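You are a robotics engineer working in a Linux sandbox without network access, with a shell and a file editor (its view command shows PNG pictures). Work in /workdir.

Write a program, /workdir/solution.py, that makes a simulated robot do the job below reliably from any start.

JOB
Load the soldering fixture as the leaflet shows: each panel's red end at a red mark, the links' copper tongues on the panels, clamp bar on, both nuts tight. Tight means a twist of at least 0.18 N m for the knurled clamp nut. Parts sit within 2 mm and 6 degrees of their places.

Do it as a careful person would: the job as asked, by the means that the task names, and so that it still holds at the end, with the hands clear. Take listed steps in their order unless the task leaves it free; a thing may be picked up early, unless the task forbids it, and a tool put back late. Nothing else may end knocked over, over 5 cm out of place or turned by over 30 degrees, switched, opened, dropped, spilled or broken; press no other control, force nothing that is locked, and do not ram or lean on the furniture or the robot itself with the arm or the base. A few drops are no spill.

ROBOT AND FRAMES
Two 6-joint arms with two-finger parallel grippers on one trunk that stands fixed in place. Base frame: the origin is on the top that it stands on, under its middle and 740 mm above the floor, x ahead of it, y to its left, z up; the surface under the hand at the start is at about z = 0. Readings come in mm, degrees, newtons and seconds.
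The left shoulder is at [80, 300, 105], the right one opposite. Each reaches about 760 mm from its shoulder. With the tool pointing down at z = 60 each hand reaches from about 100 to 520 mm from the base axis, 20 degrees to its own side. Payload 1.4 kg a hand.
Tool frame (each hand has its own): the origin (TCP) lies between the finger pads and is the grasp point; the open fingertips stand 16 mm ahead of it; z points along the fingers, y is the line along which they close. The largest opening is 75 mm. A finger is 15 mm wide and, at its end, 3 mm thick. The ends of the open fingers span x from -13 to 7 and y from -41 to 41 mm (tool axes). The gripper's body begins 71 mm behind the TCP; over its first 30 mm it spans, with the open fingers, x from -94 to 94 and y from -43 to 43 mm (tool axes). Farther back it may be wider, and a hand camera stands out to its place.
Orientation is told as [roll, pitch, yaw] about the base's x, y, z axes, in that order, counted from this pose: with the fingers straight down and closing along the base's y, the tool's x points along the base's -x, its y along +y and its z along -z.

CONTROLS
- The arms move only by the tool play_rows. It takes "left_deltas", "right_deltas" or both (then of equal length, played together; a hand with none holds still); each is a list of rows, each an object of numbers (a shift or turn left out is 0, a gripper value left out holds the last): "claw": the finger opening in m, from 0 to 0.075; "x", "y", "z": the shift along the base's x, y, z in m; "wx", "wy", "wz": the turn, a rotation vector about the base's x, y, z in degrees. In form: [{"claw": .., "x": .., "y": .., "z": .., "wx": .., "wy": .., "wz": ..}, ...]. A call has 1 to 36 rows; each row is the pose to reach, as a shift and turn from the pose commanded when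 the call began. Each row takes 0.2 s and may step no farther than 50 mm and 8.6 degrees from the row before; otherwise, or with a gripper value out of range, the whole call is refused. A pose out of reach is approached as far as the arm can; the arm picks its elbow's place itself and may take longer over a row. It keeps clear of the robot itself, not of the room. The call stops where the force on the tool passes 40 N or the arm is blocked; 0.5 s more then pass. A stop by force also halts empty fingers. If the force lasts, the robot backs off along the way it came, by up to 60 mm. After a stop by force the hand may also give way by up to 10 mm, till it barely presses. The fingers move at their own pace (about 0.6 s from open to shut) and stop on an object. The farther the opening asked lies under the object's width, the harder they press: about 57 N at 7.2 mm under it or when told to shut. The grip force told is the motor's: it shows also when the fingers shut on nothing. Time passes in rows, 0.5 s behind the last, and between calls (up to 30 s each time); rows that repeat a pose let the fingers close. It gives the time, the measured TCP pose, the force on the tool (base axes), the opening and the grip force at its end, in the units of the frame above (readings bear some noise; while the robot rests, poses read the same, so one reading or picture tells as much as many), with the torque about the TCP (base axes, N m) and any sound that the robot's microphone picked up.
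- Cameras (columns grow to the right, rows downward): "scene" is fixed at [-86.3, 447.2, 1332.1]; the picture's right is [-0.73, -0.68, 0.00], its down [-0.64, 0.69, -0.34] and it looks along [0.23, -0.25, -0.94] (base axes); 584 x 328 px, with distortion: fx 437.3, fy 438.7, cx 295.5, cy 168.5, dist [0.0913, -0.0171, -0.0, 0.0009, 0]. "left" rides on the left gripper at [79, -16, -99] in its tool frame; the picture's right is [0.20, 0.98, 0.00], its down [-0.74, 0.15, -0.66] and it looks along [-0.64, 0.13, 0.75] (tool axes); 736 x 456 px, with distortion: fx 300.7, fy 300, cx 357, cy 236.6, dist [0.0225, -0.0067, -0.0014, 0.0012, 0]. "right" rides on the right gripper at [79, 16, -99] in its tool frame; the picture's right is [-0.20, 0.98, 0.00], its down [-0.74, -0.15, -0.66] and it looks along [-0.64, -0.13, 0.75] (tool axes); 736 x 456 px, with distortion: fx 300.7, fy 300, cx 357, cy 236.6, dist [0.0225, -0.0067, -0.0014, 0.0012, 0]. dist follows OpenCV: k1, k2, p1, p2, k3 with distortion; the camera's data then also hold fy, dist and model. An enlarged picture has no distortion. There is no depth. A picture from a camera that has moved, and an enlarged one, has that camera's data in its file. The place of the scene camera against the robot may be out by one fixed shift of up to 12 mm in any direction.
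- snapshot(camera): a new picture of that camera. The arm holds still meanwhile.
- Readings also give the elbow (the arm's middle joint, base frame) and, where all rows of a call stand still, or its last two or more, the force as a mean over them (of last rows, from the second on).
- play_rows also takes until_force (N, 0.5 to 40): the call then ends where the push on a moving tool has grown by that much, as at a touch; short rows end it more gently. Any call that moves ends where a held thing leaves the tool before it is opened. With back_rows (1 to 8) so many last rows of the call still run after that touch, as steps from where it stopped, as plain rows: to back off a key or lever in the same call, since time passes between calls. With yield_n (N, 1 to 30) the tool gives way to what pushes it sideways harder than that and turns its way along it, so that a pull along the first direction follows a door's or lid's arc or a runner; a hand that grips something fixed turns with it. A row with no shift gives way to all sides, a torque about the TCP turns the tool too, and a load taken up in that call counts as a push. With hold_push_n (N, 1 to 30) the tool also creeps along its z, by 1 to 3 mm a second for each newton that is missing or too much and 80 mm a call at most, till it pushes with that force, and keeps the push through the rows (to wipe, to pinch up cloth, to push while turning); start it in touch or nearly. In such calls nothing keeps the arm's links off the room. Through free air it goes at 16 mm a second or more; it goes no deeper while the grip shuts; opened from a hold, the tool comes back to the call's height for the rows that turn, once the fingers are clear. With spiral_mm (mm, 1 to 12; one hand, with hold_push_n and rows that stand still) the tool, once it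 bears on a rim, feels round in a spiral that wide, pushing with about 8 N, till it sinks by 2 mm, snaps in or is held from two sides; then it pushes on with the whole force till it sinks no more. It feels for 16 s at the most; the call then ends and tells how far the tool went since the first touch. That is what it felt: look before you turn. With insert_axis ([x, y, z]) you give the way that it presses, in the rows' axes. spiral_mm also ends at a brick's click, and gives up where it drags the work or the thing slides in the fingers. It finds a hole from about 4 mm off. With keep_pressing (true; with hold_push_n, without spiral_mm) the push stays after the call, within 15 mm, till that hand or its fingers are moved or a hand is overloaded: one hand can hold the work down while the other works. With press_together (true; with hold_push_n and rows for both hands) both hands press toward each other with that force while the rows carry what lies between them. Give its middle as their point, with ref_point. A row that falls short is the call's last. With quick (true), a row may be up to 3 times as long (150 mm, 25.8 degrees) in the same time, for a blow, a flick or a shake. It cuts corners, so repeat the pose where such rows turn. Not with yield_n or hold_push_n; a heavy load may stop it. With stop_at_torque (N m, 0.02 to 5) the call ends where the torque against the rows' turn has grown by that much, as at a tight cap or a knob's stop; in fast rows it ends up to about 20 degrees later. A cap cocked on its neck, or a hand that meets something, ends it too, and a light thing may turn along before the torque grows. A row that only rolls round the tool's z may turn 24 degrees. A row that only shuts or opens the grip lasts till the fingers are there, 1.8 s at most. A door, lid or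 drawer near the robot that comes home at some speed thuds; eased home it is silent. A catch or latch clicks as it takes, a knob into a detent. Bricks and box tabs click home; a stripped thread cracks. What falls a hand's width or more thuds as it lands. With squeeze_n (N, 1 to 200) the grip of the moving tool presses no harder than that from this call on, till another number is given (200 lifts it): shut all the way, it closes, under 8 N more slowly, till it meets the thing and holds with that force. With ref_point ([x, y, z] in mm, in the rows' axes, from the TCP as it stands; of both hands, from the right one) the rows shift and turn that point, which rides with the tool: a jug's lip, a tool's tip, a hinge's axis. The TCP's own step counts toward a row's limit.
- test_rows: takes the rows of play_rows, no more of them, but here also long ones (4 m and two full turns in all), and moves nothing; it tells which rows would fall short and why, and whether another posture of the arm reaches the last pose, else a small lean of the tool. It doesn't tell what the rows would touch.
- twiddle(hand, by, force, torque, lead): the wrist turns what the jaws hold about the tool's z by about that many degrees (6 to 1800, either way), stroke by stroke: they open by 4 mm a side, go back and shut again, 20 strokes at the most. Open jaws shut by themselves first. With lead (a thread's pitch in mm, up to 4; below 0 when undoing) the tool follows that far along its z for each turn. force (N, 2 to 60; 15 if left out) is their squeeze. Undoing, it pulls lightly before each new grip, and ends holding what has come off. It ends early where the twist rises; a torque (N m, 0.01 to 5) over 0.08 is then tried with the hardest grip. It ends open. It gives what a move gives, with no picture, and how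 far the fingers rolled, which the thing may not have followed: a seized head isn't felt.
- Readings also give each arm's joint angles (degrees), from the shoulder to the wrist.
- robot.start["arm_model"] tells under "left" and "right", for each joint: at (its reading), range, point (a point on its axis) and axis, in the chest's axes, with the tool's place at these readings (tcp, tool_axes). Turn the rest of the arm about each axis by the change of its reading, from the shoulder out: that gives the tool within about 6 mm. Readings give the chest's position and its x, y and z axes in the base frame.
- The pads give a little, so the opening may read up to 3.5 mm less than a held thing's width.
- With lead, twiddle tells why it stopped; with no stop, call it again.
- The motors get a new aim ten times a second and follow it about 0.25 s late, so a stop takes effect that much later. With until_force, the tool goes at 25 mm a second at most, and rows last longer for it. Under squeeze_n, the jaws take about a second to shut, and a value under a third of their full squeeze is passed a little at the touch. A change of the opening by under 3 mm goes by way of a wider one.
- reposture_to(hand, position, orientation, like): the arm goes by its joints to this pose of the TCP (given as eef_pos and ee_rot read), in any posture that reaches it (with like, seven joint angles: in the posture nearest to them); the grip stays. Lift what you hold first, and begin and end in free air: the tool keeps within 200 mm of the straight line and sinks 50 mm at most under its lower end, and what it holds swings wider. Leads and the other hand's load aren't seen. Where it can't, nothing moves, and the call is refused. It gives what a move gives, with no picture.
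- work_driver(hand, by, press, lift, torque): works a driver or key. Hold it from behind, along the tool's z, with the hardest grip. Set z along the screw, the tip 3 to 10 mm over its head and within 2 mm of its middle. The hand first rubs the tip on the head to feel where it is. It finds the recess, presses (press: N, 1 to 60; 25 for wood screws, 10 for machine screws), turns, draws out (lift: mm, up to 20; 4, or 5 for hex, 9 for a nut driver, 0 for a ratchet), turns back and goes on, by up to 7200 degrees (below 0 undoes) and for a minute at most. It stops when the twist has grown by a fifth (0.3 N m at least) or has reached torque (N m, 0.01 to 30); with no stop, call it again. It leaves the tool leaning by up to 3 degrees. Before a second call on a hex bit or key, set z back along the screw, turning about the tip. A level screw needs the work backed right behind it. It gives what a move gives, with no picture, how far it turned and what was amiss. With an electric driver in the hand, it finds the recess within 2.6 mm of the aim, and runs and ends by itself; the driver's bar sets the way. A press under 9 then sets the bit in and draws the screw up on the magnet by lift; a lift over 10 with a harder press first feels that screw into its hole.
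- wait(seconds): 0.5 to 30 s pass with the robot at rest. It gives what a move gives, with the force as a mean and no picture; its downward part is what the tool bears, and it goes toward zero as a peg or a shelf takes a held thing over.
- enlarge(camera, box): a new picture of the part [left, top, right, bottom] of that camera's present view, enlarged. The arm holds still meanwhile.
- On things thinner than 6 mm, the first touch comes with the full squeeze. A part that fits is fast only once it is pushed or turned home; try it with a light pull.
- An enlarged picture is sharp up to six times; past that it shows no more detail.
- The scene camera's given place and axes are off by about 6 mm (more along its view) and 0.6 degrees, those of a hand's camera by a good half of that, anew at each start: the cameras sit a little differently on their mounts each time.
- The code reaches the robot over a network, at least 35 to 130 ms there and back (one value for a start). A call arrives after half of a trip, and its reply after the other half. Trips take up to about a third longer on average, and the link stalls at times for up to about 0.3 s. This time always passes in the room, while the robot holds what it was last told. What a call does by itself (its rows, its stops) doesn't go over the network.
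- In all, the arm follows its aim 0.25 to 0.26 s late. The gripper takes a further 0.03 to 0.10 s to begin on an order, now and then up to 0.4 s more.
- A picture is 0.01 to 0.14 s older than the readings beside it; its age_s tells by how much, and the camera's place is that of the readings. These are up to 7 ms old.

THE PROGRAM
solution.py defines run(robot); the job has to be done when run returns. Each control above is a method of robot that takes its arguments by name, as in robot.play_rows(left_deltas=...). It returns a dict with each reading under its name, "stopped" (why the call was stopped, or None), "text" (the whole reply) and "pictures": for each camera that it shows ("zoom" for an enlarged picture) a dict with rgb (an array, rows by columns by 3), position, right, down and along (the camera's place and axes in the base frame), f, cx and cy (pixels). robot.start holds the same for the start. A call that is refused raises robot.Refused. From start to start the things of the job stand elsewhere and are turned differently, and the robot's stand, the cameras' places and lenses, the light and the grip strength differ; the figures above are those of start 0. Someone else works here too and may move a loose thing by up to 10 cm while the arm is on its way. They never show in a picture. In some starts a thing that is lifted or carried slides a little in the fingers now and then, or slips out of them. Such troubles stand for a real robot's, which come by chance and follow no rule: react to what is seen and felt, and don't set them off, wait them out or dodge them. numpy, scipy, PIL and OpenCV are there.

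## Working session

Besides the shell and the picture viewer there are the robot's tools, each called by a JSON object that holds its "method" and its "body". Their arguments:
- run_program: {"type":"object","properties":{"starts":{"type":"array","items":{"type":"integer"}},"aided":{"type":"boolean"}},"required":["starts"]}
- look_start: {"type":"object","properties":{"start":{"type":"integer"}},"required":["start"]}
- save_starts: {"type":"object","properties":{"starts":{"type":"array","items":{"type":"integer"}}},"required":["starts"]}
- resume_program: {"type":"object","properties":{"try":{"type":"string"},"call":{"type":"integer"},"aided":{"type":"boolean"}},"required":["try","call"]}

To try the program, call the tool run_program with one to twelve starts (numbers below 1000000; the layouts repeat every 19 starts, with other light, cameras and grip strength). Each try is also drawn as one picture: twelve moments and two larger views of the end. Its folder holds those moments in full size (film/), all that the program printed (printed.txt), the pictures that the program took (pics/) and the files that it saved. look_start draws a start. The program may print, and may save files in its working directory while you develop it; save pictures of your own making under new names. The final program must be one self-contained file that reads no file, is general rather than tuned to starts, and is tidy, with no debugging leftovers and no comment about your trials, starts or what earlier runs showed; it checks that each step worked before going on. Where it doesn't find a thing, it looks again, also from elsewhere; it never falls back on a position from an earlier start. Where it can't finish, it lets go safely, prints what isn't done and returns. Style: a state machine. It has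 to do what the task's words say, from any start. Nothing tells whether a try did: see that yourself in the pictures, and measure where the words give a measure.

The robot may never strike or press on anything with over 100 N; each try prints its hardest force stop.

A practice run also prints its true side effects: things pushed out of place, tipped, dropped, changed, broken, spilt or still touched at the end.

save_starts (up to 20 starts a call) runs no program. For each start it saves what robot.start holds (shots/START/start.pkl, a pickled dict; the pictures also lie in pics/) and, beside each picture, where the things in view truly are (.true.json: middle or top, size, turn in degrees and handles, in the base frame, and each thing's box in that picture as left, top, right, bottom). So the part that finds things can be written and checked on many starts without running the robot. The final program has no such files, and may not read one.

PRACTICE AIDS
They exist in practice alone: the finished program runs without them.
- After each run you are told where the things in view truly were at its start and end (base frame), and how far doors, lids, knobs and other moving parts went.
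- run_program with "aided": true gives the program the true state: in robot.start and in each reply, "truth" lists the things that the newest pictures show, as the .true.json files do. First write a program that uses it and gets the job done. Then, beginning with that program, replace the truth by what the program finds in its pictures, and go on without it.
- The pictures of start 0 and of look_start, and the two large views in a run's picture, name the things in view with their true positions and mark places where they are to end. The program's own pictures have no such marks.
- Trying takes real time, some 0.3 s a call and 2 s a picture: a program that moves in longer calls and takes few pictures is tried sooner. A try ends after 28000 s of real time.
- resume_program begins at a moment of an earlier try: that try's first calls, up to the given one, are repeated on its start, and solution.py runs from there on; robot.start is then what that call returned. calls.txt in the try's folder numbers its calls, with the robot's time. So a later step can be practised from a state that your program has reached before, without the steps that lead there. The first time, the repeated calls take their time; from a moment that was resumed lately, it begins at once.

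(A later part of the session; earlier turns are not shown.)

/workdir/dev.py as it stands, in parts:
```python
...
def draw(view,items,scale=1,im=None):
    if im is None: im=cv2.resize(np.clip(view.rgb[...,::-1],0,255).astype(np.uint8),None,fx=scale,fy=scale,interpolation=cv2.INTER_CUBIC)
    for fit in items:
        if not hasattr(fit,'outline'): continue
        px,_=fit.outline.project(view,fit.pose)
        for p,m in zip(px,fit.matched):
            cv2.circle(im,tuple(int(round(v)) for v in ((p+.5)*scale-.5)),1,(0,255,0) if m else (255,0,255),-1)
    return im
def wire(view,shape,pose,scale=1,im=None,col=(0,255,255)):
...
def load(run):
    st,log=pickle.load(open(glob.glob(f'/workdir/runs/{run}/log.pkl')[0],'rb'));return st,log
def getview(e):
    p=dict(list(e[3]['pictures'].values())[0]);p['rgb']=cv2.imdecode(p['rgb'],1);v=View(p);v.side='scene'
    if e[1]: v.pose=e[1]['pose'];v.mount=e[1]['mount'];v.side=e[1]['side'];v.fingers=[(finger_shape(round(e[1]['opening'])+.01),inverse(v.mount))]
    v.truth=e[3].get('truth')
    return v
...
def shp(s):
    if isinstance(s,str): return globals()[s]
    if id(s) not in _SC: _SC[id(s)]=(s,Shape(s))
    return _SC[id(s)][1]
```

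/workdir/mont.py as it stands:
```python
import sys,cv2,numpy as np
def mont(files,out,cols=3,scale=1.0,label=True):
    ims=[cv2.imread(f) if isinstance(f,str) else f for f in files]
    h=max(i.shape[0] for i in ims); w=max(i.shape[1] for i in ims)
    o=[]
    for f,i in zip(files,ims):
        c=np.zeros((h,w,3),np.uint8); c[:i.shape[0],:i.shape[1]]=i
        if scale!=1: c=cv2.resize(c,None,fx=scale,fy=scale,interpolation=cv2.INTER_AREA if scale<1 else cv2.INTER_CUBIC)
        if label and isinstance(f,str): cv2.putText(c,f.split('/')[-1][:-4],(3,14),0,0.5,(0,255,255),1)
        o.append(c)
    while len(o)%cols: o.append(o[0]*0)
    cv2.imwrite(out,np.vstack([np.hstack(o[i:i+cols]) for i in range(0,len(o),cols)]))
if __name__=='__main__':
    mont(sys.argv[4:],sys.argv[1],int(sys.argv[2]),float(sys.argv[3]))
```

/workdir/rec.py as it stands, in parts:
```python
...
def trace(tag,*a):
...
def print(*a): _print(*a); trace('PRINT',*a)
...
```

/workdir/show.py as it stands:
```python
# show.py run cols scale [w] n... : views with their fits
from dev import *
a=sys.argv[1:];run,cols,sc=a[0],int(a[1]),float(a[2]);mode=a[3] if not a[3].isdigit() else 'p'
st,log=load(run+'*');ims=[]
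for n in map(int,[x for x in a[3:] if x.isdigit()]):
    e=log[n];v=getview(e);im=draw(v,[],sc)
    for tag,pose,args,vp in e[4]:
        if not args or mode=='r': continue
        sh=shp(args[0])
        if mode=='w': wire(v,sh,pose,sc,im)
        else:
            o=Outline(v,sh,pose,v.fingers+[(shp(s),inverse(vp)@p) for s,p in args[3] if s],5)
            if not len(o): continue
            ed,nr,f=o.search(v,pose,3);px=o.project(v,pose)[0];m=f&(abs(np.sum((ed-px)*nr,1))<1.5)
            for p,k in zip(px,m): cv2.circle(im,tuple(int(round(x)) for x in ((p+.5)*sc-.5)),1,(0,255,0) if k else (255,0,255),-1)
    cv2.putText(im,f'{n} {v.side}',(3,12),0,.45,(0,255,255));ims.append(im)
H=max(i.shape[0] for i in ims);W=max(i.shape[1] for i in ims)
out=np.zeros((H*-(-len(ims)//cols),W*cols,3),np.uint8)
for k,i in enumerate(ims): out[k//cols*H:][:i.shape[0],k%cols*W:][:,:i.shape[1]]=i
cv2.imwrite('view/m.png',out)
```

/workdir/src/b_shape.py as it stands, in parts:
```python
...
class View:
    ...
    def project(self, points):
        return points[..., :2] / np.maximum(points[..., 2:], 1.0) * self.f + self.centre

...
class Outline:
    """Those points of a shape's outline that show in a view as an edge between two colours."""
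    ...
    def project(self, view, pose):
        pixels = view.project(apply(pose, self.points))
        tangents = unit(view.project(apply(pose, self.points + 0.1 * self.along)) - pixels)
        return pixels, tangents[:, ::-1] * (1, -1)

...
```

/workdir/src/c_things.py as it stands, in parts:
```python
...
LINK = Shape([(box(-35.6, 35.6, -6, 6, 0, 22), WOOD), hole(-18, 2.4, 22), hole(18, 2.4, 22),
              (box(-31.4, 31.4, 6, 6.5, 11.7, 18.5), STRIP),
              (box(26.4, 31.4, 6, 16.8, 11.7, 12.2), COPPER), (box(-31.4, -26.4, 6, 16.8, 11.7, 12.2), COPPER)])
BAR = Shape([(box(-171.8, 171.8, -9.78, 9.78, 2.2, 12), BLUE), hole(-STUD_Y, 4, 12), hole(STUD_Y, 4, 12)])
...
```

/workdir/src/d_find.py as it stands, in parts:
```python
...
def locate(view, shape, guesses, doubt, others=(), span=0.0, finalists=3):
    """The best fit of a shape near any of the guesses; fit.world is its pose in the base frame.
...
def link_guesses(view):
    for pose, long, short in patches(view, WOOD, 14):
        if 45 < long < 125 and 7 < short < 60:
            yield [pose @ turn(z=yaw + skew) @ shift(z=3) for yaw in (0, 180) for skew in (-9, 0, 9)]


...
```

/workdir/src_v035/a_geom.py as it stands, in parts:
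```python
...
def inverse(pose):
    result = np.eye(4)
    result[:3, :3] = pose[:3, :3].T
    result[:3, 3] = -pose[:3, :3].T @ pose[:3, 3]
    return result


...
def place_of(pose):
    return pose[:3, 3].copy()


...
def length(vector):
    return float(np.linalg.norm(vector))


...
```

```bash
cd /workdir; cat > tr.sh <<'E'
#!/bin/bash
# tr.sh run from to [grep] [width]
awk -v a=$2 -v b=$3 '$1>=a && $1<=b' runs/$1/trace.txt | grep "${4:-.}" | cut -c1-${5:-150}
E
chmod +x tr.sh; ./tr.sh 039_start23 150 460 "plan\|approach\|PRINT\|closed\|rocked\|back\|LOOSEN\|pregrasp\|at grasp" 170 | head -50
```

```text
183 plan link between panels 1 and 2 right (168.8 -450.9 3.2 y-125.8 t0.6)->(302.3 96.4 12.0 y90.3 t0.0) lean14 True c13
209 approach [-2.1 -3.1 -0.3] right (166.8 -454.0 2.9 y-125.4 t1.4)->(302.3 96.4 12.0 y90.3 t0.0) lean14 True c11
211 pregrasp v210 (167.1 -454.3 2.2 y-125.4 t1.3) sh0.97 n104 m98 d[-0. 0.4 -0.8 -0.4 -0.3 -0. ]
212 at grasp [-1.2 0.2 -0.8 0.2 0.1 -0.3] [-0.5 -2.2 2. ]
213 closed 11.20 [-0.2 0. 0.4 0.2 -0. -0.1] [1. 0.8 1. ] 36.50
229 plan link between panels 3 and 4 right (299.9 -287.4 3.7 y104.7 t0.3)->(302.9 -18.9 12.0 y90.3 t0.0) lean0 True c2
232 PRINT Setback with the link between panels 3 and 4: the part is not where it was.
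238 plan link between panels 3 and 4 right (270.0 -289.6 8.4 y101.8 t1.1)->(302.9 -18.9 12.0 y90.3 t0.0) lean0 True c2
240 approach [ 2. -1.9 -0.4] right (272.0 -291.6 7.9 y101.2 t2.2)->(302.9 -18.9 12.0 y90.3 t0.0) lean0 True c2
242 pregrasp v241 (271.6 -290.6 6.8 y101.3 t1.2) sh1.00 n94 m93 d[ 1. 0.1 -1.2 -1.2 -0.2 0.1]
243 at grasp [ 0.1 0.2 -1.2 0. -0.1 0.1] [ 1.4 -0.9 1.3]
244 closed 11.20 [-0. -0.1 -0.6 0. 0.1 0.3] [-0.9 -2. 0.5] 33.70
267 plan link between panels 2 and 3 right (294.1 -442.2 8.7 y-172.9 t0.3)->(223.0 38.8 12.0 y-89.7 t0.0) lean0 True c2
270 approach [-1.4 -4.2 -0.8] right (292.7 -446.4 7.9 y7.2 t1.9)->(380.0 -180.0 0.0 y90.0 t0.0) lean0 False c7
270 STATE LOOSEN
272 pregrasp v271 (292.8 -446.0 7.3 y7.3 t1.1) sh0.94 n102 m90 d[ 0.2 0.4 -0.6 -0.8 -0.2 0.1]
281 rocked [2.8 4.2 4.5 4.4 4.5 3.9] [ 0.9 -0.6 16.5] [0.4 1. 2.2]
284   back -0.84 [ 1.2 -2.7 20.5] [-1. 1.1 1.4]
287 pregrasp v286 (294.2 -446.8 6.3 y9.4 t0.4) sh0.84 n116 m71 d[ 1.3 -0.9 -1. -0.7 -0.2 2.1]
297 rocked [7.3 8.1 9. 7.8 1.5 2.6] [ 0.7 2.8 15.6] [-1.6 -0.1 0.9]
300   back 0.20 [-1.3 3.4 21. ] [-0.8 -0.4 -3.5]
303 pregrasp v302 (296.1 -443.6 5.8 y8.7 t0.3) sh0.89 n147 m110 d[ 2.4 2.8 -0.5 -0. -0.1 -0.6]
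314 rocked [1.4 1.7 1.8 1.4 1.4 1.1] [ 0.9 -0.7 17. ] [-1.3 0.6 -3.6]
317   back -0.28 [ 3.2 1.1 20.7] [-1.1 1.1 -4.3]
320 pregrasp v319 (295.8 -447.9 4.5 y8.4 t0.3) sh0.94 n153 m134 d[-1. -4.2 -1.3 -0.3 0. -0.4]
331 rocked [5.1 4.9 5. 4.8 4.3 3.8] [-7.4 15.2 31.2] [-1.3 3.4 0.5]
334   back -0.19 [-1.1 6.9 26.4] [-2.2 5. -2.4]
337 pregrasp v336 (296.9 -453.7 2.9 y9.1 t0.7) sh0.89 n147 m106 d[ 0.3 -5.9 -1.7 -0.4 0.1 0.8]
348 rocked [0.4 0.2 1. 1.7 1.3 1.4] [ 0.2 2. 22.3] [-2. 8.3 -2.4]
351   back -0.39 [ 1.4 7.7 30.2] [-0.6 7.6 -0.4]
354 pregrasp v353 (296.2 -456.5 0.4 y8.0 t0.6) sh0.87 n145 m100 d[-1.1 -2.6 -2.4 0.4 0.2 -1.1]
364 PRINT Setback with the link between panels 2 and 3: the right arm was stopped in row 2 (right hand): the force on the tool passed its limit at 41 N (the readings are 
368 plan link between panels 2 and 3 right (210.6 -340.5 9.2 y-112.9 t1.7)->(223.0 38.8 12.0 y-89.7 t0.0) lean0 True c2
370 approach [ 3.2 -10.8 -0.5] right (213.9 -351.3 8.7 y-115.0 t2.8)->(223.0 38.8 12.0 y-89.7 t0.0) lean0 True c2
372 pregrasp v371 (214.6 -351.6 7.1 y-115.1 t1.2) sh1.00 n118 m116 d[-0.1 0.8 -1.6 1.7 0. -0.1]
374 at grasp [ 0.3 0.3 0.8 -0.2 -0. 0. ] [-0.9 -0.4 0.1]
375 closed 11.20 [ 0. 0.7 1.2 -0.1 0.1 0.3] [ 1.1 -0.5 -0.5] 36.30
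398 plan link between panels 4 and 5 right (294.5 -459.9 8.6 y8.9 t0.8)->(223.4 -77.2 12.0 y-89.7 t0.0) lean14 True c20
402 approach [2.4 0.2 1. ] right (296.9 -459.6 9.6 y9.2 t1.9)->(223.4 -77.2 12.0 y-89.7 t0.0) lean14 True c20
402 STATE LOOSEN
404 pregrasp v403 (296.4 -459.2 8.1 y9.1 t1.2) sh0.91 n106 m82 d[-0.5 0.6 -1.5 1.8 0.1 -0.1]
411 PRINT Setback with the link between panels 4 and 5: the fingers did not close on the link.
443 PRINT A link was not found.
```

```bash
cd /workdir && python3 show.py 039_start23 3 0.7 r 269 271 319 353 403 414; python3 - <<'E'
import json,numpy as np
for s in range(19):
    T={}
    for c in ['scene','left','right']:
        for t in json.load(open(f'/workdir/shots/{s}/pics/000_{c}.true.json'))['things']: T[tuple(t['centre'])]=t
    tr=[t for t in T.values() if 'tray' in t['name']][0];a=np.radians(tr['yaw']);R=np.array([[np.cos(a),np.sin(a)],[-np.sin(a),np.cos(a)]])
    print(s,tr['size'],[(*(R@np.subtract(t['centre'],tr['centre'])[:2]).round().astype(int).tolist(),int((t['yaw']-tr['yaw']+180)%360-180),int(t['foot_top_z'][0]),t['tilt']) for t in T.values() if 'link' in t['name']])
E
```

```text
0 [230.0, 190.0, 10.0] [(-219, -230, 3, 0, 0), (-64, -183, -155, 0, 0), (-85, -33, -79, 4, 0), (53, -3, 0, 4, 0)]
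1 [230.0, 190.0, 10.0] [(-104, -188, 74, 0, 0), (33, -130, 123, 0, 0), (-153, -96, -79, 0, 3), (69, -7, -126, 4, 0)]
2 [230.0, 190.0, 10.0] [(-39, -53, -29, 4, 0), (52, -58, 0, 4, 0), (-73, 31, -5, 4, 0), (31, 12, -166, 4, 0)]
3 [230.0, 190.0, 10.0] [(-148, -132, 117, 0, 0), (19, -146, 2, 0, 0), (-53, -2, 0, 4, 0)]
4 [230.0, 190.0, 10.0] [(-11, -61, 146, 4, 0), (90, -124, 133, 0, 0), (-53, -2, 0, 4, 0), (97, -3, -94, 4, 0)]
5 [230.0, 190.0, 10.0] [(-92, -78, 90, 5, 0), (22, -106, -163, 0, 0), (-53, -2, 0, 4, 0), (53, -2, 0, 4, 0)]
6 [230.0, 190.0, 10.0] [(-38, -36, 175, 4, 0), (52, -58, 0, 4, 0), (-158, 6, 92, 0, 0), (53, -3, 0, 4, 0)]
7 [230.0, 190.0, 10.0] [(8, -63, 23, 4, 0), (134, -143, 54, 0, 0), (-85, 5, -135, 4, 0), (53, -3, 0, 4, 0)]
8 [230.0, 190.0, 10.0] [(-52, -58, 0, 4, 0), (167, 109, -111, 0, 0), (-33, -10, 15, 4, 0), (53, -3, 0, 4, 0)]
9 [230.0, 190.0, 10.0] [(-53, -57, 0, 4, 0), (52, -58, 0, 4, 0), (-71, 48, 85, 4, 0), (99, -19, -180, 5, 0)]
10 [230.0, 190.0, 10.0] [(-2, -133, -93, 0, 0), (53, -57, 0, 4, 0), (-52, -2, 0, 4, 0), (53, -3, 0, 4, 0)]
11 [230.0, 190.0, 10.0] [(-53, -57, 0, 4, 0), (52, -58, 0, 4, 0), (-54, -2, 0, 4, 0), (53, -3, 0, 4, 0)]
12 [230.0, 190.0, 10.0] [(-53, -58, 0, 4, 0), (53, -58, 0, 4, 0), (-52, -3, 0, 4, 0), (54, -3, 0, 4, 0)]
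13 [230.0, 190.0, 10.0] [(-53, -58, 0, 4, 0), (88, 3, -99, 4, 0), (-53, -3, 0, 4, 0), (42, -32, 118, 4, 0)]
14 [230.0, 190.0, 10.0] [(-53, -58, 0, 4, 0), (42, -27, -104, 4, 0), (-67, 34, 33, 4, 0), (54, 154, -89, 0, 0)]
15 [230.0, 190.0, 10.0] [(-16, -76, 179, 4, 0), (-104, -154, 57, 0, 0), (-52, -1, 0, 4, 0), (53, -2, 0, 4, 0)]
16 [230.0, 190.0, 10.0] [(-93, -61, 0, 5, 0), (53, -58, 0, 4, 0), (-60, 1, 121, 4, 0), (61, 37, 116, 4, 0)]
17 [230.0, 190.0, 10.0] [(-41, -23, 79, 4, 0), (53, -57, 0, 4, 0), (-173, 107, 82, 0, 0), (81, 11, -128, 4, 0)]
18 [230.0, 190.0, 10.0] [(-54, -58, 0, 4, 0), (52, -57, 0, 4, 0), (-53, -2, 0, 4, 0), (69, 18, 120, 4, 0)]
```

View /workdir/view/m.png

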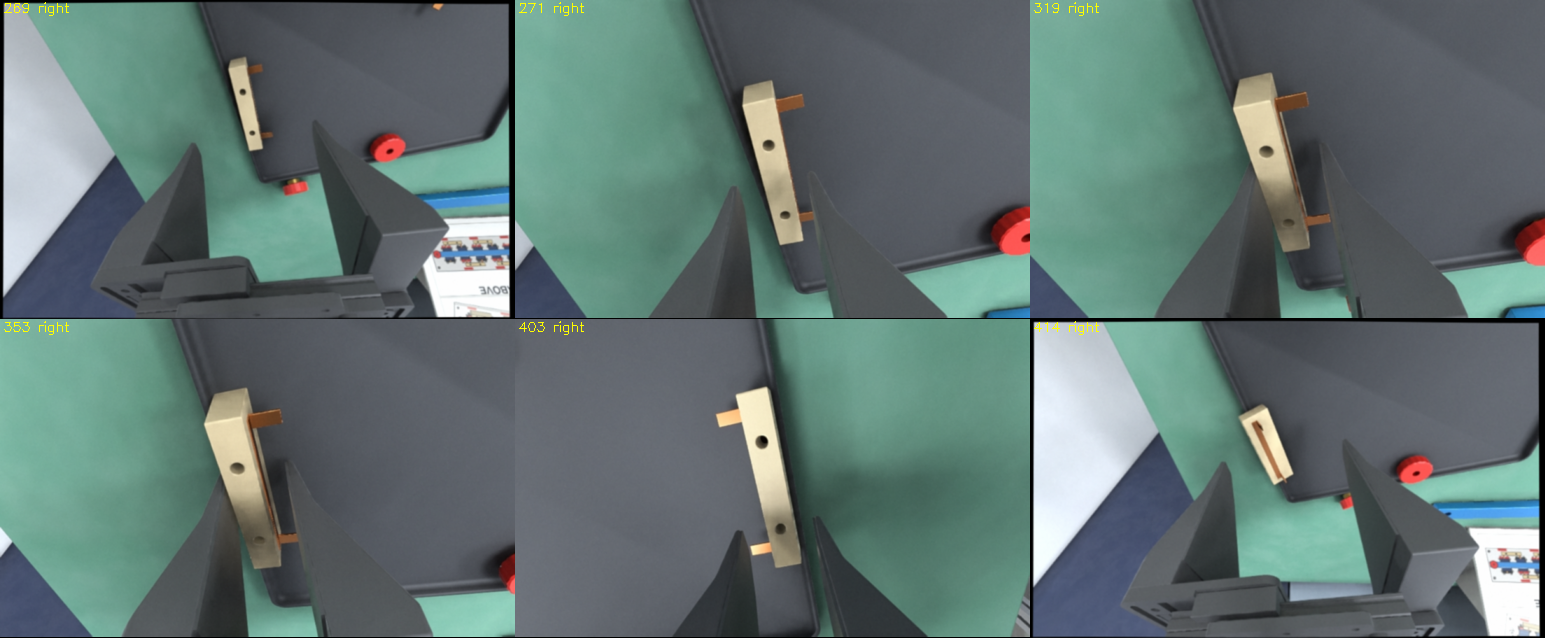

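```bash
cd /workdir && ./tr.sh 039_start25 150 500 "plan\|approach\|PRINT\|closed\|LOOSEN\|pregrasp\|at grasp" 150 | head -36; ./tr.sh 039_start26 290 420 "plan\|approach\|PRINT\|seat\|push\|bar end\|verify\|seen clamp" 150 | head -40
```

```text
167 plan panel 2 left (208.2 590.5 16.6 y127.6 t0.5)->(262.2 265.3 20.0 y-0.1 t0.0) lean0 True c1
170 approach [ 0.5 -0.4 -0.9] left (208.8 590.1 15.7 y127.5 t0.6)->(262.2 265.3 20.0 y-0.1 t0.0) lean0 True c1
172 pregrasp v171 (208.7 589.9 15.9 y127.5 t0.7) sh1.00 n183 m183 d[-0.1 0.2 0.1 0.2 -0.2 -0. ]
173 at grasp [-0. -0.6 -0.7 0.1 0.1 -0.3] [1.9 3.9 0.4]
174 closed 35.40 [-0.4 1.3 1.5 0.3 0.1 -0.2] [0.5 0.4 0.4] 23.10
195 plan panel 4 left (78.8 548.8 17.3 y127.4 t0.5)->(262.0 149.3 20.0 y-0.1 t0.0) lean0 True c18
203 approach [ 1.3 -0.3 -0.4] left (80.0 548.5 17.0 y127.6 t0.8)->(262.0 149.3 20.0 y-0.1 t0.0) lean0 True c18
205 pregrasp v204 (79.6 548.9 16.7 y127.6 t0.9) sh0.99 n185 m183 d[ 0.6 0.1 -0.3 -0. -0.1 -0.1]
206 at grasp [ 0.6 -0.4 -1.8 -0.2 -0. -0. ] [0.6 0.1 0.7]
207 closed 35.10 [ 0.3 0.1 -0.1 0.2 0. 0.1] [-0.1 -0.4 -0.8] 23.20
283 plan link between panels 1 and 2 left (178.3 -118.8 6.3 y-89.9 t2.6)->(301.9 294.3 12.0 y89.9 t0.0) lean0 True c2
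285 PRINT Setback with the link between panels 1 and 2: the part is not where it was.
345 plan link between panels 1 and 2 left (171.5 -207.1 4.3 y95.1 t1.2)->(301.9 294.3 12.0 y89.9 t0.0) lean14 True c16
348 approach [ 4.7 -2.5 2.9] left (176.2 -209.6 7.3 y95.0 t1.3)->(301.9 294.3 12.0 y89.9 t0.0) lean14 True c17
350 pregrasp v349 (176.1 -209.5 7.2 y94.8 t0.9) sh0.99 n106 m104 d[ 0.1 0.1 -0.1 -0.3 -0.2 -0.2]
353 at grasp [ 1.5 0.8 -0.3 0.1 -0.1 0.1] [-1.4 3.9 -1. ]
354 closed 11.30 [ 1.7 0.5 -0.5 -0.1 -0.1 0. ] [ 0.8 -2. 1.1] 37.00
401 plan link between panels 3 and 4 right (229.3 -203.4 8.4 y94.2 t0.8)->(360.0 -40.0 0.0 y30.0 t0.0) lean0 False c8
405 PRINT Setback with the link between panels 3 and 4: the part is not where it was.
431 plan link between panels 3 and 4 left (248.7 -185.2 5.1 y90.8 t1.4)->(301.6 177.9 12.0 y89.9 t0.0) lean14 True c16
435 approach [3.2 0.6 0.5] left (251.9 -184.6 5.6 y90.9 t2.0)->(301.6 177.9 12.0 y89.9 t0.0) lean14 True c18
437 pregrasp v436 (252.8 -184.4 5.6 y90.6 t1.4) sh1.00 n109 m109 d[ 0.1 -0.9 -0. -0.7 0.2 -0.3]
440 at grasp [-0.8 -0.3 0.8 0.3 0.3 0.1] [ 3.5 -9.5 1.5]
441 closed 11.30 [-0.7 -0.2 1.6 0.2 0.1 0. ] [ 0.3 -0.3 0.4] 39.50
487 plan link between panels 2 and 3 left (213.3 10.6 3.8 y-173.0 t1.2)->(222.4 236.2 12.0 y-90.1 t0.0) lean0 True c4
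493 approach [-0.1 -0. -3.2] left (213.3 10.5 0.6 y-172.6 t1.1)->(222.4 236.2 12.0 y-90.1 t0.0) lean0 True c14
496 pregrasp v495 (213.9 10.2 0.3 y-172.6 t0.4) sh0.98 n89 m85 d[-0.6 0.4 -0.2 -0.7 0.2 0. ]
498 at grasp [ 0.8 -0.6 1.5 -0.4 -0.5 -0.2] [-0.5 1.8 0.6]
499 closed 11.30 [ 0.1 0. 1.9 -0.3 -0.2 -0.2] [ 0.7 1.1 -0.6] 37.80
290 seat [-0.1 -1.2 14.7 -0.1 -0.4 0.2] 1.25 [0.2 0.9 0.7]
292 seat [ 0.4 0. 14.5 0.1 -0.1 -0.1] 0.39 [0.3 3. 0.1]
294 push [-0.1 0.2 10.4 0.1 0.4 -0. ] 7.00 [0.5 1.4 1.1]
296 push [ 0.2 -0.1 1.8 -0.2 -0.4 -0.1] -1.50 [0.5 0.3 0.5]
298 push [ 0.1 -0. 0.5 -0.2 -0.1 -0.2] -3.50 [ 0.8 -0.8 1.9]
301 verify v300 (223.4 -62.0 12.3 y-90.4 t0.1) sh0.99 n104 m102 d[ 0. -0. 0.5 -0.2 -0. -0.2]
301 plan link between panels 4 and 5 right (233.0 -409.3 5.5 y115.2 t0.4)->(223.5 -177.6 12.0 y-90.1 t0.0) lean0 True c1
305 approach [0.1 2.2 1.8] right (233.2 -407.1 7.2 y114.9 t0.7)->(223.5 -177.6 12.0 y-90.1 t0.0) lean0 True c1
314 seat [-1.3 -0.4 23.4 1.1 0.4 0.4] 1.45 [-0.4 0.4 0.6]
316 seat [ 0. -0.9 16.8 0.4 -0.5 0.5] 1.05 [-2. 0.2 -0.7]
318 seat [ 0.7 -0.1 16.5 0.2 -0.1 -0.2] 0.78 [-1.7 0.3 0.8]
320 push [-0.3 1. 14.5 0.3 0.3 -0.2] 7.00 [2. 2.7 6.7]
322 push [-0.2 1. 14.5 0.3 0.2 -0.2] 5.00 [-1.7 -0.1 8.6]
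324 seat [ 0.4 -0.2 15.6 -0.4 -0.3 0.3] 0.50 [-0.7 -0.1 -1.6]
326 push [ 0.1 -0. 9.4 -0.5 -0.3 0.3] 7.00 [ 0.3 -0.6 0.6]
328 push [-0.1 -0.6 1.4 -0.2 0. -0.3] -1.50 [ 0.7 0.2 -0.1]
330 push [-0.1 -0.5 0.4 -0.2 -0.1 -0.2] -3.50 [0.3 0.1 1.4]
333 verify v332 (221.9 -177.6 12.5 y-90.3 t0.1) sh1.00 n107 m106 d[-0.2 -0.4 0.3 0.2 -0.1 -0.2]
336 plan clamp bar right (371.9 -96.2 -1.1 y90.5 t0.1)->(263.3 -90.6 23.0 y89.9 t0.0) lean0 True c1
338   seen clamp bar v337 (369.6 -96.4 0.6 y90.4 t0.3) sh0.99 n199 m196
338 approach [-2.3 -0.2 1.7] right (369.6 -96.4 0.6 y90.4 t0.3)->(263.3 -90.6 23.0 y89.9 t0.0) lean0 True c1
349 bar end v348 (264.2 -87.8 52.2 y90.7 t1.2) sh0.65 n46 m-5 d[ 2.4 0.1 -0. 0. 0.3 0.1] [0.8 0.3 0.7 0.5 0.4 0.1]
349 seat [ 2.7 -0.2 30.7 0. -1.1 0.6] 4.42 [ 0.9 0.7 -1.3]
352 bar end v351 (262.9 -90.3 43.2 y90.0 t0.9) sh0.67 n49 m-0 d[-0.3 0.2 -0.1 -0. 0.3 0.1] [0.8 0.3 0.7 0.5 0.4 0.1]
352 seat [ 0.3 -0.4 22.4 -0.9 -0.4 0.1] 0.61 [ 0.2 0.5 -1.4]
355 bar end v354 (262.2 -91.1 31.2 y90.0 t0.3) sh0.75 n55 m19 d[-0.4 0.1 -0.1 0. 0.1 0.1] [0.7 0.2 0.7 0.5 0.4 0.1]
355 push [-0.6 0.3 10.3 -0.1 0.5 0.1] 11.50 [-1. -1.6 -1.1]
358 bar end v357 (262.3 -89.6 29.6 y90.0 t0.9) sh0.76 n58 m20 d[ 1.2 0.4 -0.3 -0.1 0.3 0.1] [0.6 0.2 0.7 0.5 0.4 0.1]
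358 push [ 0.8 0.2 8.7 -0.4 1.2 0. ] -1.50 [0.6 2.4 6.4]
361 bar end v360 (262.1 -90.7 38.7 y89.8 t0.9) sh0.76 n59 m21 d[-1.3 0.1 0. 0. 0.1 0.1] [0.7 0.2 0.7 0.5 0.3 0.1]
361 seat [-0.3 0.5 17.8 0.5 1. -0.1] 0.97 [-0.1 1.1 -2.7]
364 bar end v363 (262.7 -90.5 35.7 y89.8 t0.1) sh0.71 n56 m10 d[-0.5 0.1 -0.1 0. 0.2 0.1] [0.7 0.3 0.7 0.5 0.3 0.1]
364 push [-0.1 -0. 14.9 -0. 0.3 -0.2] 11.50 [ 0.9 1.8 -1.6]
367 bar end v366 (262.5 -91.1 29.9 y90.0 t0.9) sh0.75 n51 m17 d[-0.1 0.2 -0. 0. 0.1 0.1] [0.7 0.2 0.7 0.5 0.4 0.1]
367 push [-0.7 0.2 9. -0.6 1. 0. ] -1.50 [1.6 3.5 3.6]
370 bar end v369 (263.5 -91.7 43.2 y89.8 t1.0) sh0.63 n47 m-10 d[-0.5 0.1 -0. -0. 0.2 0.1] [0.7 0.3 0.7 0.5 0.3 0.1]
370 seat [-1.1 -0.7 22.5 0.5 1. -0.2] 1.85 [-0.2 0. -2.6]
373 bar end v372 (262.7 -91.5 44.2 y90.1 t0.4) sh0.58 n41 m-19 d[-0.6 0.1 -0.1 -0. 0.2 0.1] [0.8 0.3 0.7 0.5 0.3 0.1]
373 PRINT Setback with the clamp bar: the bar's end is not seen.
394 plan clamp bar right (140.0 -100.0 0.0 y89.9 t0.0)->(263.3 -90.7 23.0 y89.9 t0.0) lean14 True c15
```

```bash
cd /workdir && ./tr.sh 039_start25 560 680 "plan\|approach\|PRINT\|closed\|LOOSEN\|at grasp" 150 | head -14; ./tr.sh 039_start26 420 520 "plan\|approach\|PRINT\|push\|verify\|seen clamp" 150 | head -24;  ./tr.sh 039_start25 275 440 "seen link\|seen nut" | awk '{print $1,$3,$5,$6,$8}' | tr '\n' ';'; python3 show.py 039_start26 2 1 356 357 371 372
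```

```text
570 plan clamp bar left (353.0 233.5 -0.6 y84.6 t0.1)->(262.0 207.2 23.0 y89.9 t0.0) lean0 True c5
572 approach [-20.9 9.6 2.3] left (332.2 243.1 1.7 y89.7 t0.2)->(262.0 207.2 23.0 y89.9 t0.0) lean0 True c78
579 at grasp [-1. 0.3 -6.2 0.3 0.4 0. ] [-0.7 4.7 19.7]
580 closed 0.00 [ 1.7 0.8 -6.1 0.3 -0. 0.2] [-3.5 4.5 18. ] 39.20
580 PRINT Setback with the clamp bar: the fingers did not close on the part.
584 plan clamp bar left (332.0 235.9 3.1 y89.8 t0.6)->(262.0 207.2 23.0 y89.9 t0.0) lean14 True c95
588 approach [ 0.7 3. -2.6] left (332.8 238.9 0.5 y89.7 t0.2)->(262.0 207.2 23.0 y89.9 t0.0) lean0 True c64
594 at grasp [-0.1 0.3 -7.2 -0.7 0.6 -0. ] [ 0.4 -2.1 18.6]
595 closed 0.00 [ 5.1 0.1 -6.8 -0.6 0.3 -0.3] [-3.6 -2. 18.9] 38.60
595 PRINT Setback with the clamp bar: the fingers did not close on the part.
599 plan clamp bar left (331.8 241.5 0.6 y90.0 t0.2)->(262.0 207.2 23.0 y89.9 t0.0) lean0 True c79
601 approach [0.2 1. 0.4] left (332.0 242.5 0.9 y90.0 t0.2)->(262.0 207.2 23.0 y89.9 t0.0) lean0 True c84
608 at grasp [-0.5 0.1 -6.2 0.4 0.3 -0.1] [-2.8 3.4 17.2]
609 closed 0.00 [ 0.1 0.4 -6.3 -0.2 0.2 0.4] [-4. 4.4 16.2] 39.50
433 plan clamp bar right (139.3 -104.5 0.3 y89.8 t0.6)->(263.4 -90.4 23.0 y89.9 t0.0) lean14 True c15
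436   seen clamp bar v435 (139.9 -99.5 -0.5 y88.9 t0.2) sh1.00 n198 m196
439 approach [ 0.6 5. -0.7] right (139.9 -99.5 -0.5 y88.9 t0.2)->(263.4 -90.4 23.0 y89.9 t0.0) lean14 True c15
462 push [-0.4 -0.2 13.5 -0.3 -0.1 0.1] 11.50 [ 0.9 0.5 -0.2]
465 push [-1.6 -0.6 6.8 -0.8 2.2 -0. ] -1.50 [0.1 0.6 2.3]
468 push [-1.5 -0.6 5.7 -0.2 2.6 -0.1] -3.50 [0.5 1.5 5. ]
486 push [ 1.5 -2.5 14.7 -0.3 -0.2 -0. ] 11.50 [ 0.7 0. -1.6]
498 push [-0.5 -1.1 13.8 -0.6 -0.4 0. ] 11.50 [ 0.5 0.1 -1. ]
501 push [-0.3 -0.9 1.4 -0.1 -0.2 0.1] -1.50 [ 0. -1.1 -1.9]
504 push [-0.4 -1.1 -0.6 -0.1 -0. 0.1] -3.50 [ 1. 0.5 -0.4]
507 verify v506 (263.9 -89.0 19.8 y89.8 t0.7) sh0.97 n113 m101 d[ 0. -0.7 -3.1 -0.1 -0.3 0. ]
507 PRINT Setback with the clamp bar: the part did not stay in its place.
514   seen clamp bar v513 (296.4 -118.8 -14.6 y90.0 t0.4) sh0.79 n150 m65
514 plan clamp bar right (296.4 -118.8 -14.6 y90.0 t0.4)->(263.3 -90.3 23.0 y89.9 t0.0) lean14 True c58
516 PRINT Setback with the clamp bar: the part is not where it was.
285 link (228.9 -202.5 y94.1;285 nut (284.3 -135.2 y0.2;285 nut (381.5 -145.5 y-0.3;288 link (229.3 -203.4 y94.2;288 nut (284.6 -135.6 y0.4;288 nut (381.7 -145.9 y-0.6;290 link (213.3 10.6 y-173.0;290 link (176.6 -116.6 y-91.3;290 link (230.4 -204.8 y95.0;290 nut (284.1 -136.5 y0.0;290 nut (380.5 -146.2 y0.1;347 link (176.2 -209.6 y95.0;347 link (229.4 -204.0 y94.7;347 nut (283.6 -135.2 y1.5;405 link (248.6 -184.5 y90.8;405 link (201.7 -93.6 y-92.6;405 link (213.0 12.7 y5.9;405 nut (377.7 -145.0 y-0.1;408 link (248.7 -185.2 y90.8;408 link (202.1 -94.1 y-92.6;408 link (213.3 12.3 y6.1;408 nut (378.3 -145.4 y0.6;435 link (251.9 -184.6 y90.9;435 nut (309.8 -118.4 y1.4;435 nut (381.5 -146.4 y0.2;
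```

View /workdir/view/m.png

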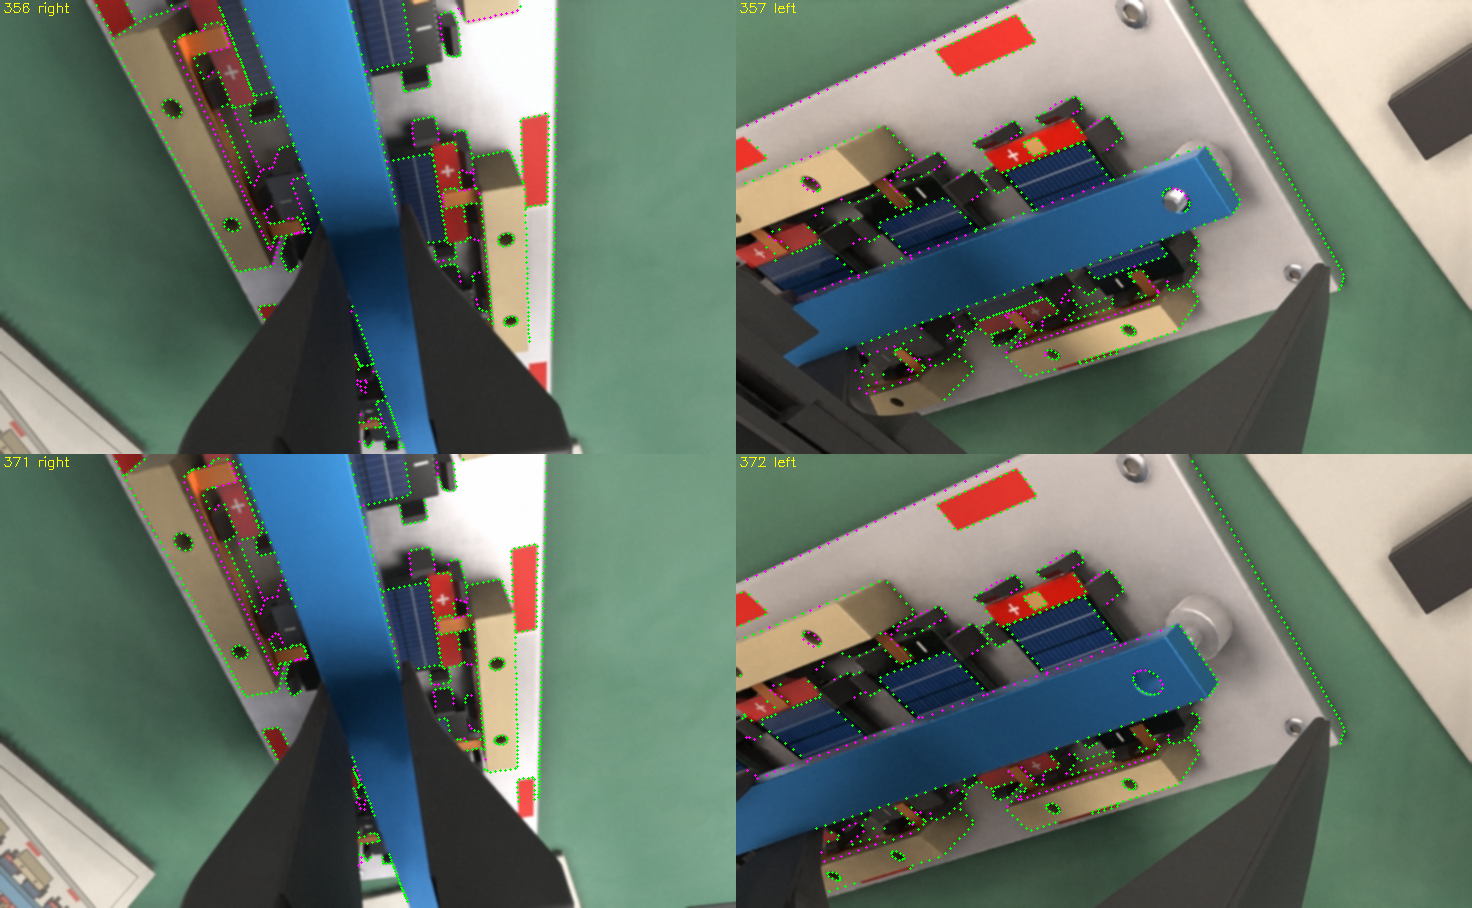

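```bash
cd /workdir && cat > t4.py <<'E'
from dev import *
st,log=load('039_start26*');ims=[]
for n,(x,y) in ((372,(230,130)),(506,(220,60))):
    e=log[n];v=getview(e);im=draw(v,[],2.5)
    for tag,pose,args,vp in e[4]:
        if args and args[0]=='BAR':
            o=Outline(v,BAR,pose,v.fingers+[(shp(s),inverse(vp)@p) for s,p in args[3] if s],8)
            for p in o.project(v,pose)[0]: cv2.circle(im,tuple(int(round(x)) for x in ((p+.5)*2.5-.5)),1,(0,255,255),-1)
    ims.append(im[int(y*2.5):,int(x*2.5):][:450,:730])
st,log=load('039_start25*');v=getview(log[284]);ims.append(draw(v,[],1)[:450,:730])
for g in link_guesses(v):
    f=locate(v,LINK,g,(10,10,8,3,3,10),span=10,finalists=4);print(place_of(g[0]).round(),f and (place_of(f.world).round(),f.share,f.count,f.merit,f.spread))
st,log=load('039_start23*')
n=[i for i,e in enumerate(log) for t in e[4] if 'seen link' in t[0] and length((t[3]@t[1])[:2,3]-(300,-287))<3];print(n)
e=log[n[0]];v=getview(e);im=draw(v,[],1)
for t in e[4]:
    if 'seen link' in t[0]: wire(v,LINK,t[1],1,im)
ims.append(im[:450,:730])
cv2.imwrite('view/m.png',np.vstack([np.hstack(ims[:2]),np.hstack(ims[2:])]))
E
python3 t4.py; ./tr.sh 039_start40 150 260 "approach\|seat\|push\|PRINT" 120 | tail -42 | head -30
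```

```text
[ 236. -214.    3.] (array([ 229., -203.,    9.]), np.float64(0.9925925925925926), 134, np.float64(129.39787886967358), array([2.26, 0.7 , 1.92, 1.06, 0.92, 0.55]))
[8]
164 approach [-1.2 2.1 6. ] right (113.8 97.9 19.3 y-102.9 t0.9)->(262.7 -307.1 20.0 y180.0 t0.0) lean0 True c12
173 seat [-0.2 0.2 18.6 -0.5 0.3 -0.1] 0.32 [-0.1 -0.1 0.7]
175 seat [ 0.6 -0.4 6.9 -0.2 -0.2 -0.3] 0.89 [ 0.8 -0.8 0.9]
177 push [-0.4 -0.4 -0.1 -0.3 -0.3 -0.3] -1.00 [ 1. -0.4 2. ]
203 approach [ 1.6 -1.5 -3.3] left (136.2 187.6 15.6 y76.7 t0.3)->(262.6 -133.0 20.0 y-0.0 t0.0) lean23 True c21
211 seat [-1.2 -1.2 16.6 0.3 0.6 -0.1] 1.71 [ 0.5 -1.5 1.3]
213 seat [ 0.2 -0.3 5.7 0.7 0. -0.2] 0.48 [-0.2 -0.3 0. ]
215 push [ 0.5 -0.4 3.4 0.4 -0.4 -0.2] -1.00 [ 0.1 -4.4 3. ]
217 push [ 0.6 -0.4 3.7 -0.6 -0.7 -0.1] -3.00 [0.2 2.1 2. ]
219 push [ 0.5 -0.4 3.6 -0.3 -0.6 -0.2] -5.00 [-0.3 2.1 1.2]
221 push [ 0.6 -0.4 3.4 0.1 -0.4 -0. ] -7.00 [-2.3 7.3 1.4]
223 seat [-2. 2.8 8.6 1.2 0.7 0.2] 3.51 [-0.2 1.7 -0.7]
225 seat [-1.2 -1.8 8.5 -0. 0.7 0.1] 2.19 [-1.1 -1.9 0.1]
227 seat [-0.6 -0.1 6.4 -0.3 0.4 0.1] 0.71 [ 0.3 -8. -0.6]
229 push [ 0.6 -0.6 5. -0.6 0.1 0.1] -1.00 [ 0.8 -0.5 0.5]
231 push [ 0.5 -0.5 3.5 -0.4 0. -0.1] -3.00 [-0.7 3.5 0.8]
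233 push [ 0.5 -0.4 3.4 -0.2 0. -0.1] -5.00 [-2.1 -0.9 1.3]
235 push [ 0.6 -0.4 3.4 -0.2 -0. -0.1] -7.00 [ 0.2 -0.2 1.6]
237 seat [-0.1 2.7 8.6 1.1 0.1 -0.1] 2.72 [ 1.1 -2.3 0.1]
239 seat [ 0.6 1.7 9.2 0.7 -0.1 0.2] 1.82 [ 0.8 -1.3 -0.5]
241 seat [ 1.1 -1.1 10.3 -0.1 -0.4 0.2] 1.64 [-0.3 -7.5 0.6]
243 push [ 0.6 0.2 3.6 -0.3 -0.3 0.1] -1.00 [ 0.1 -2.2 0.1]
245 push [ 0.6 0.2 3.6 -0.3 -0.3 0.1] -3.00 [ 1.6 -1.4 -0.2]
247 push [ 0.6 0.1 3.5 0. -0.2 -0.1] -5.00 [-0.6 5.9 0.3]
249 push [ 0.6 0.1 3.5 0. -0.3 -0.1] -7.00 [-0.1 2.4 0.4]
251 seat [-1.8 -0.5 10.5 0.3 0.7 -0.2] 1.95 [ 0.4 -8.3 0.4]
253 seat [-1.4 -1.2 10.2 0.1 0.5 -0.2] 1.93 [ 0.1 -1.5 0.9]
255 seat [-0.8 0. 6.7 -0.2 0.2 0.1] 0.83 [ 0.3 -1.7 -0.1]
257 push [ 0.4 -1.1 4.7 -0.5 -0.1 0.1] -1.00 [-0.2 1.2 0.2]
259 push [ 0.2 -0.4 3.6 -0.4 -0. 0.1] -3.00 [-0.1 0.6 1.7]
```

View /workdir/view/m.png

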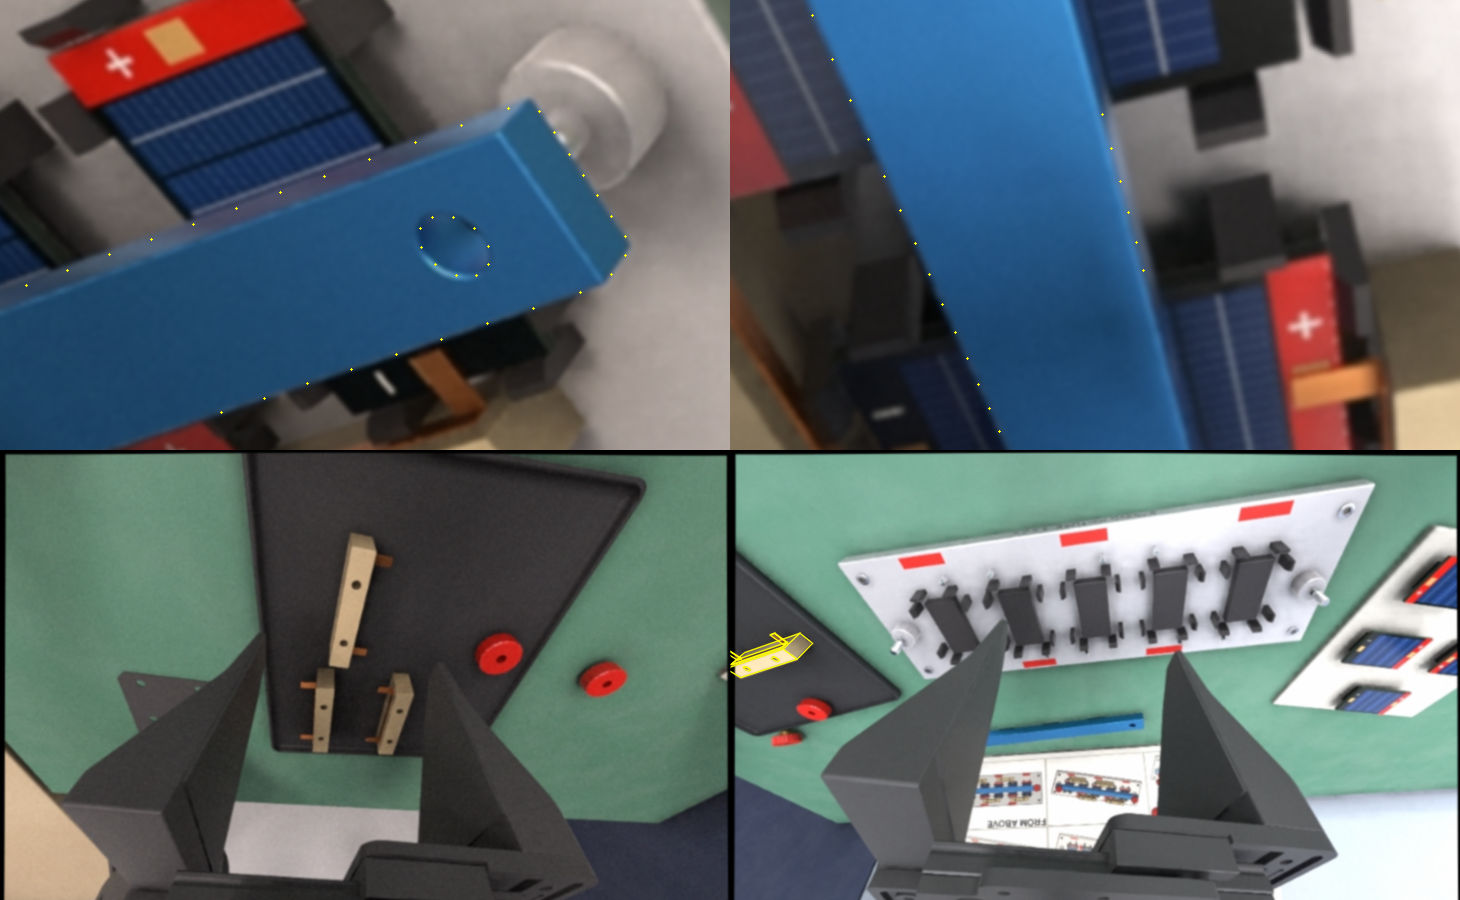

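```bash
cd /workdir && python3 - <<'E'
import pickle
st,log=pickle.load(open('/workdir/runs/039_start40/log.pkl','rb'))
for i in (212,214,216,218,220):
    o=log[i][3];print(i,{k:round(v*1000,1) for k,v in log[i][2]['left_deltas'][-1].items() if len(k)==1},o['left_eef_pos'],o['left_force'],o['left_wrist_torque'],o['left_joint angles'],o['text'][:100].replace('\n',' '))
print(st['arm_model']['left']['range'])
E
python3 show.py 039_start40 2 1 213 219
```

```text
Traceback (most recent call last):
  File "<stdin>", line 4, in <module>
KeyError: 'left_deltas'
Traceback (most recent call last):
  File "/workdir/show.py", line 6, in <module>
    e=log[n];v=getview(e);im=draw(v,[],sc)
               ~~~~~~~^^^
  File "/workdir/dev.py", line 65, in getview
    p=dict(list(e[3]['pictures'].values())[0]);p['rgb']=cv2.imdecode(p['rgb'],1);v=View(p);v.side='scene'
           ~~~~~~~~~~~~~~~~~~~~~~~~~~~~~~~^^^
IndexError: list index out of range
```

```bash
cd /workdir && python3 - <<'E'
import pickle
st,log=pickle.load(open('/workdir/runs/039_start40/log.pkl','rb'))
for i in (211,213,215,217,219,221):
    o=log[i][3];print(i,{k:round(v*(1000 if len(k)==1 else 1),1) for k,v in log[i][2]['left_deltas'][-1].items()},o['left_eef_pos'],o['left_force'],o['left_wrist_torque'],o['left_joint angles'],o['text'][:60].replace('\n',' '))
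print(st['arm_model']['left']['range'])
E
python3 show.py 039_start40 2 1 212 220
```

```text
211 {'x': 1.0, 'y': 1.1, 'z': -8.2, 'wx': -0.3, 'wy': -0.6, 'wz': 0.1} [263.0, -126.9, 42.5] [-0.2, -0.3, 0.0] [0.06, 0.03, -0.01] [77.5, 39.6, 0.0, 77.4, 58.3, 113.5, -102.6] time_s: 181.7 left_eef_pos: [263.0, -126.9, 42.5] left_ee_ro
213 {'x': -0.2, 'y': 0.4, 'z': -6.8, 'wx': -0.7, 'wy': -0.0, 'wz': 0.2} [263.4, -126.6, 39.9] [0.1, -4.4, 3.0] [-0.02, 0.15, -0.07] [77.5, 39.6, 0.0, 78.3, 57.1, 113.9, -102.4] time_s: 183.0 left_eef_pos: [263.4, -126.6, 39.9] left_ee_ro
215 {'x': -0.4, 'y': 0.5, 'z': -2.0, 'wx': -0.4, 'wy': 0.4, 'wz': 0.2} [263.4, -126.2, 39.9] [0.2, 2.1, 2.0] [0.08, 0.08, -0.05] [77.5, 38.8, 0.0, 79.7, 55.5, 113.9, -102.2] time_s: 184.1 left_eef_pos: [263.4, -126.2, 39.9] left_ee_ro
217 {'x': -0.4, 'y': 0.2, 'z': -1.9, 'wx': 0.6, 'wy': 0.7, 'wz': 0.1} [263.4, -126.3, 39.8] [-0.3, 2.1, 1.2] [0.03, 0.03, -0.02] [77.5, 39.0, 0.0, 79.4, 55.9, 113.8, -102.3] time_s: 185.2 left_eef_pos: [263.4, -126.3, 39.8] left_ee_ro
219 {'x': -0.4, 'y': 0.3, 'z': -1.9, 'wx': 0.3, 'wy': 0.6, 'wz': 0.2} [263.7, -126.3, 39.4] [-2.3, 7.3, 1.4] [0.02, -0.02, -0.04] [77.4, 39.4, 0.0, 78.7, 56.7, 113.7, -102.2] time_s: 186.3 left_eef_pos: [263.7, -126.3, 39.4] left_ee_ro
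221 {'x': -0.4, 'y': 0.5, 'z': 17.0, 'wx': -0.1, 'wy': 0.4, 'wz': 0.0} [261.4, -123.6, 45.3] [-0.2, 1.7, -0.7] [0.01, -0.03, -0.02] [77.3, 39.4, 0.0, 76.7, 60.1, 112.7, -102.1] time_s: 188.6 left_eef_pos: [261.4, -123.6, 45.3] left_ee_ro
[[-148.0, 173.0], [-88.0, 118.0], [0.0, 0.0], [2.0, 175.0], [-88.0, 88.0], [2.0, 178.0], [-118.0, 118.0]]
```

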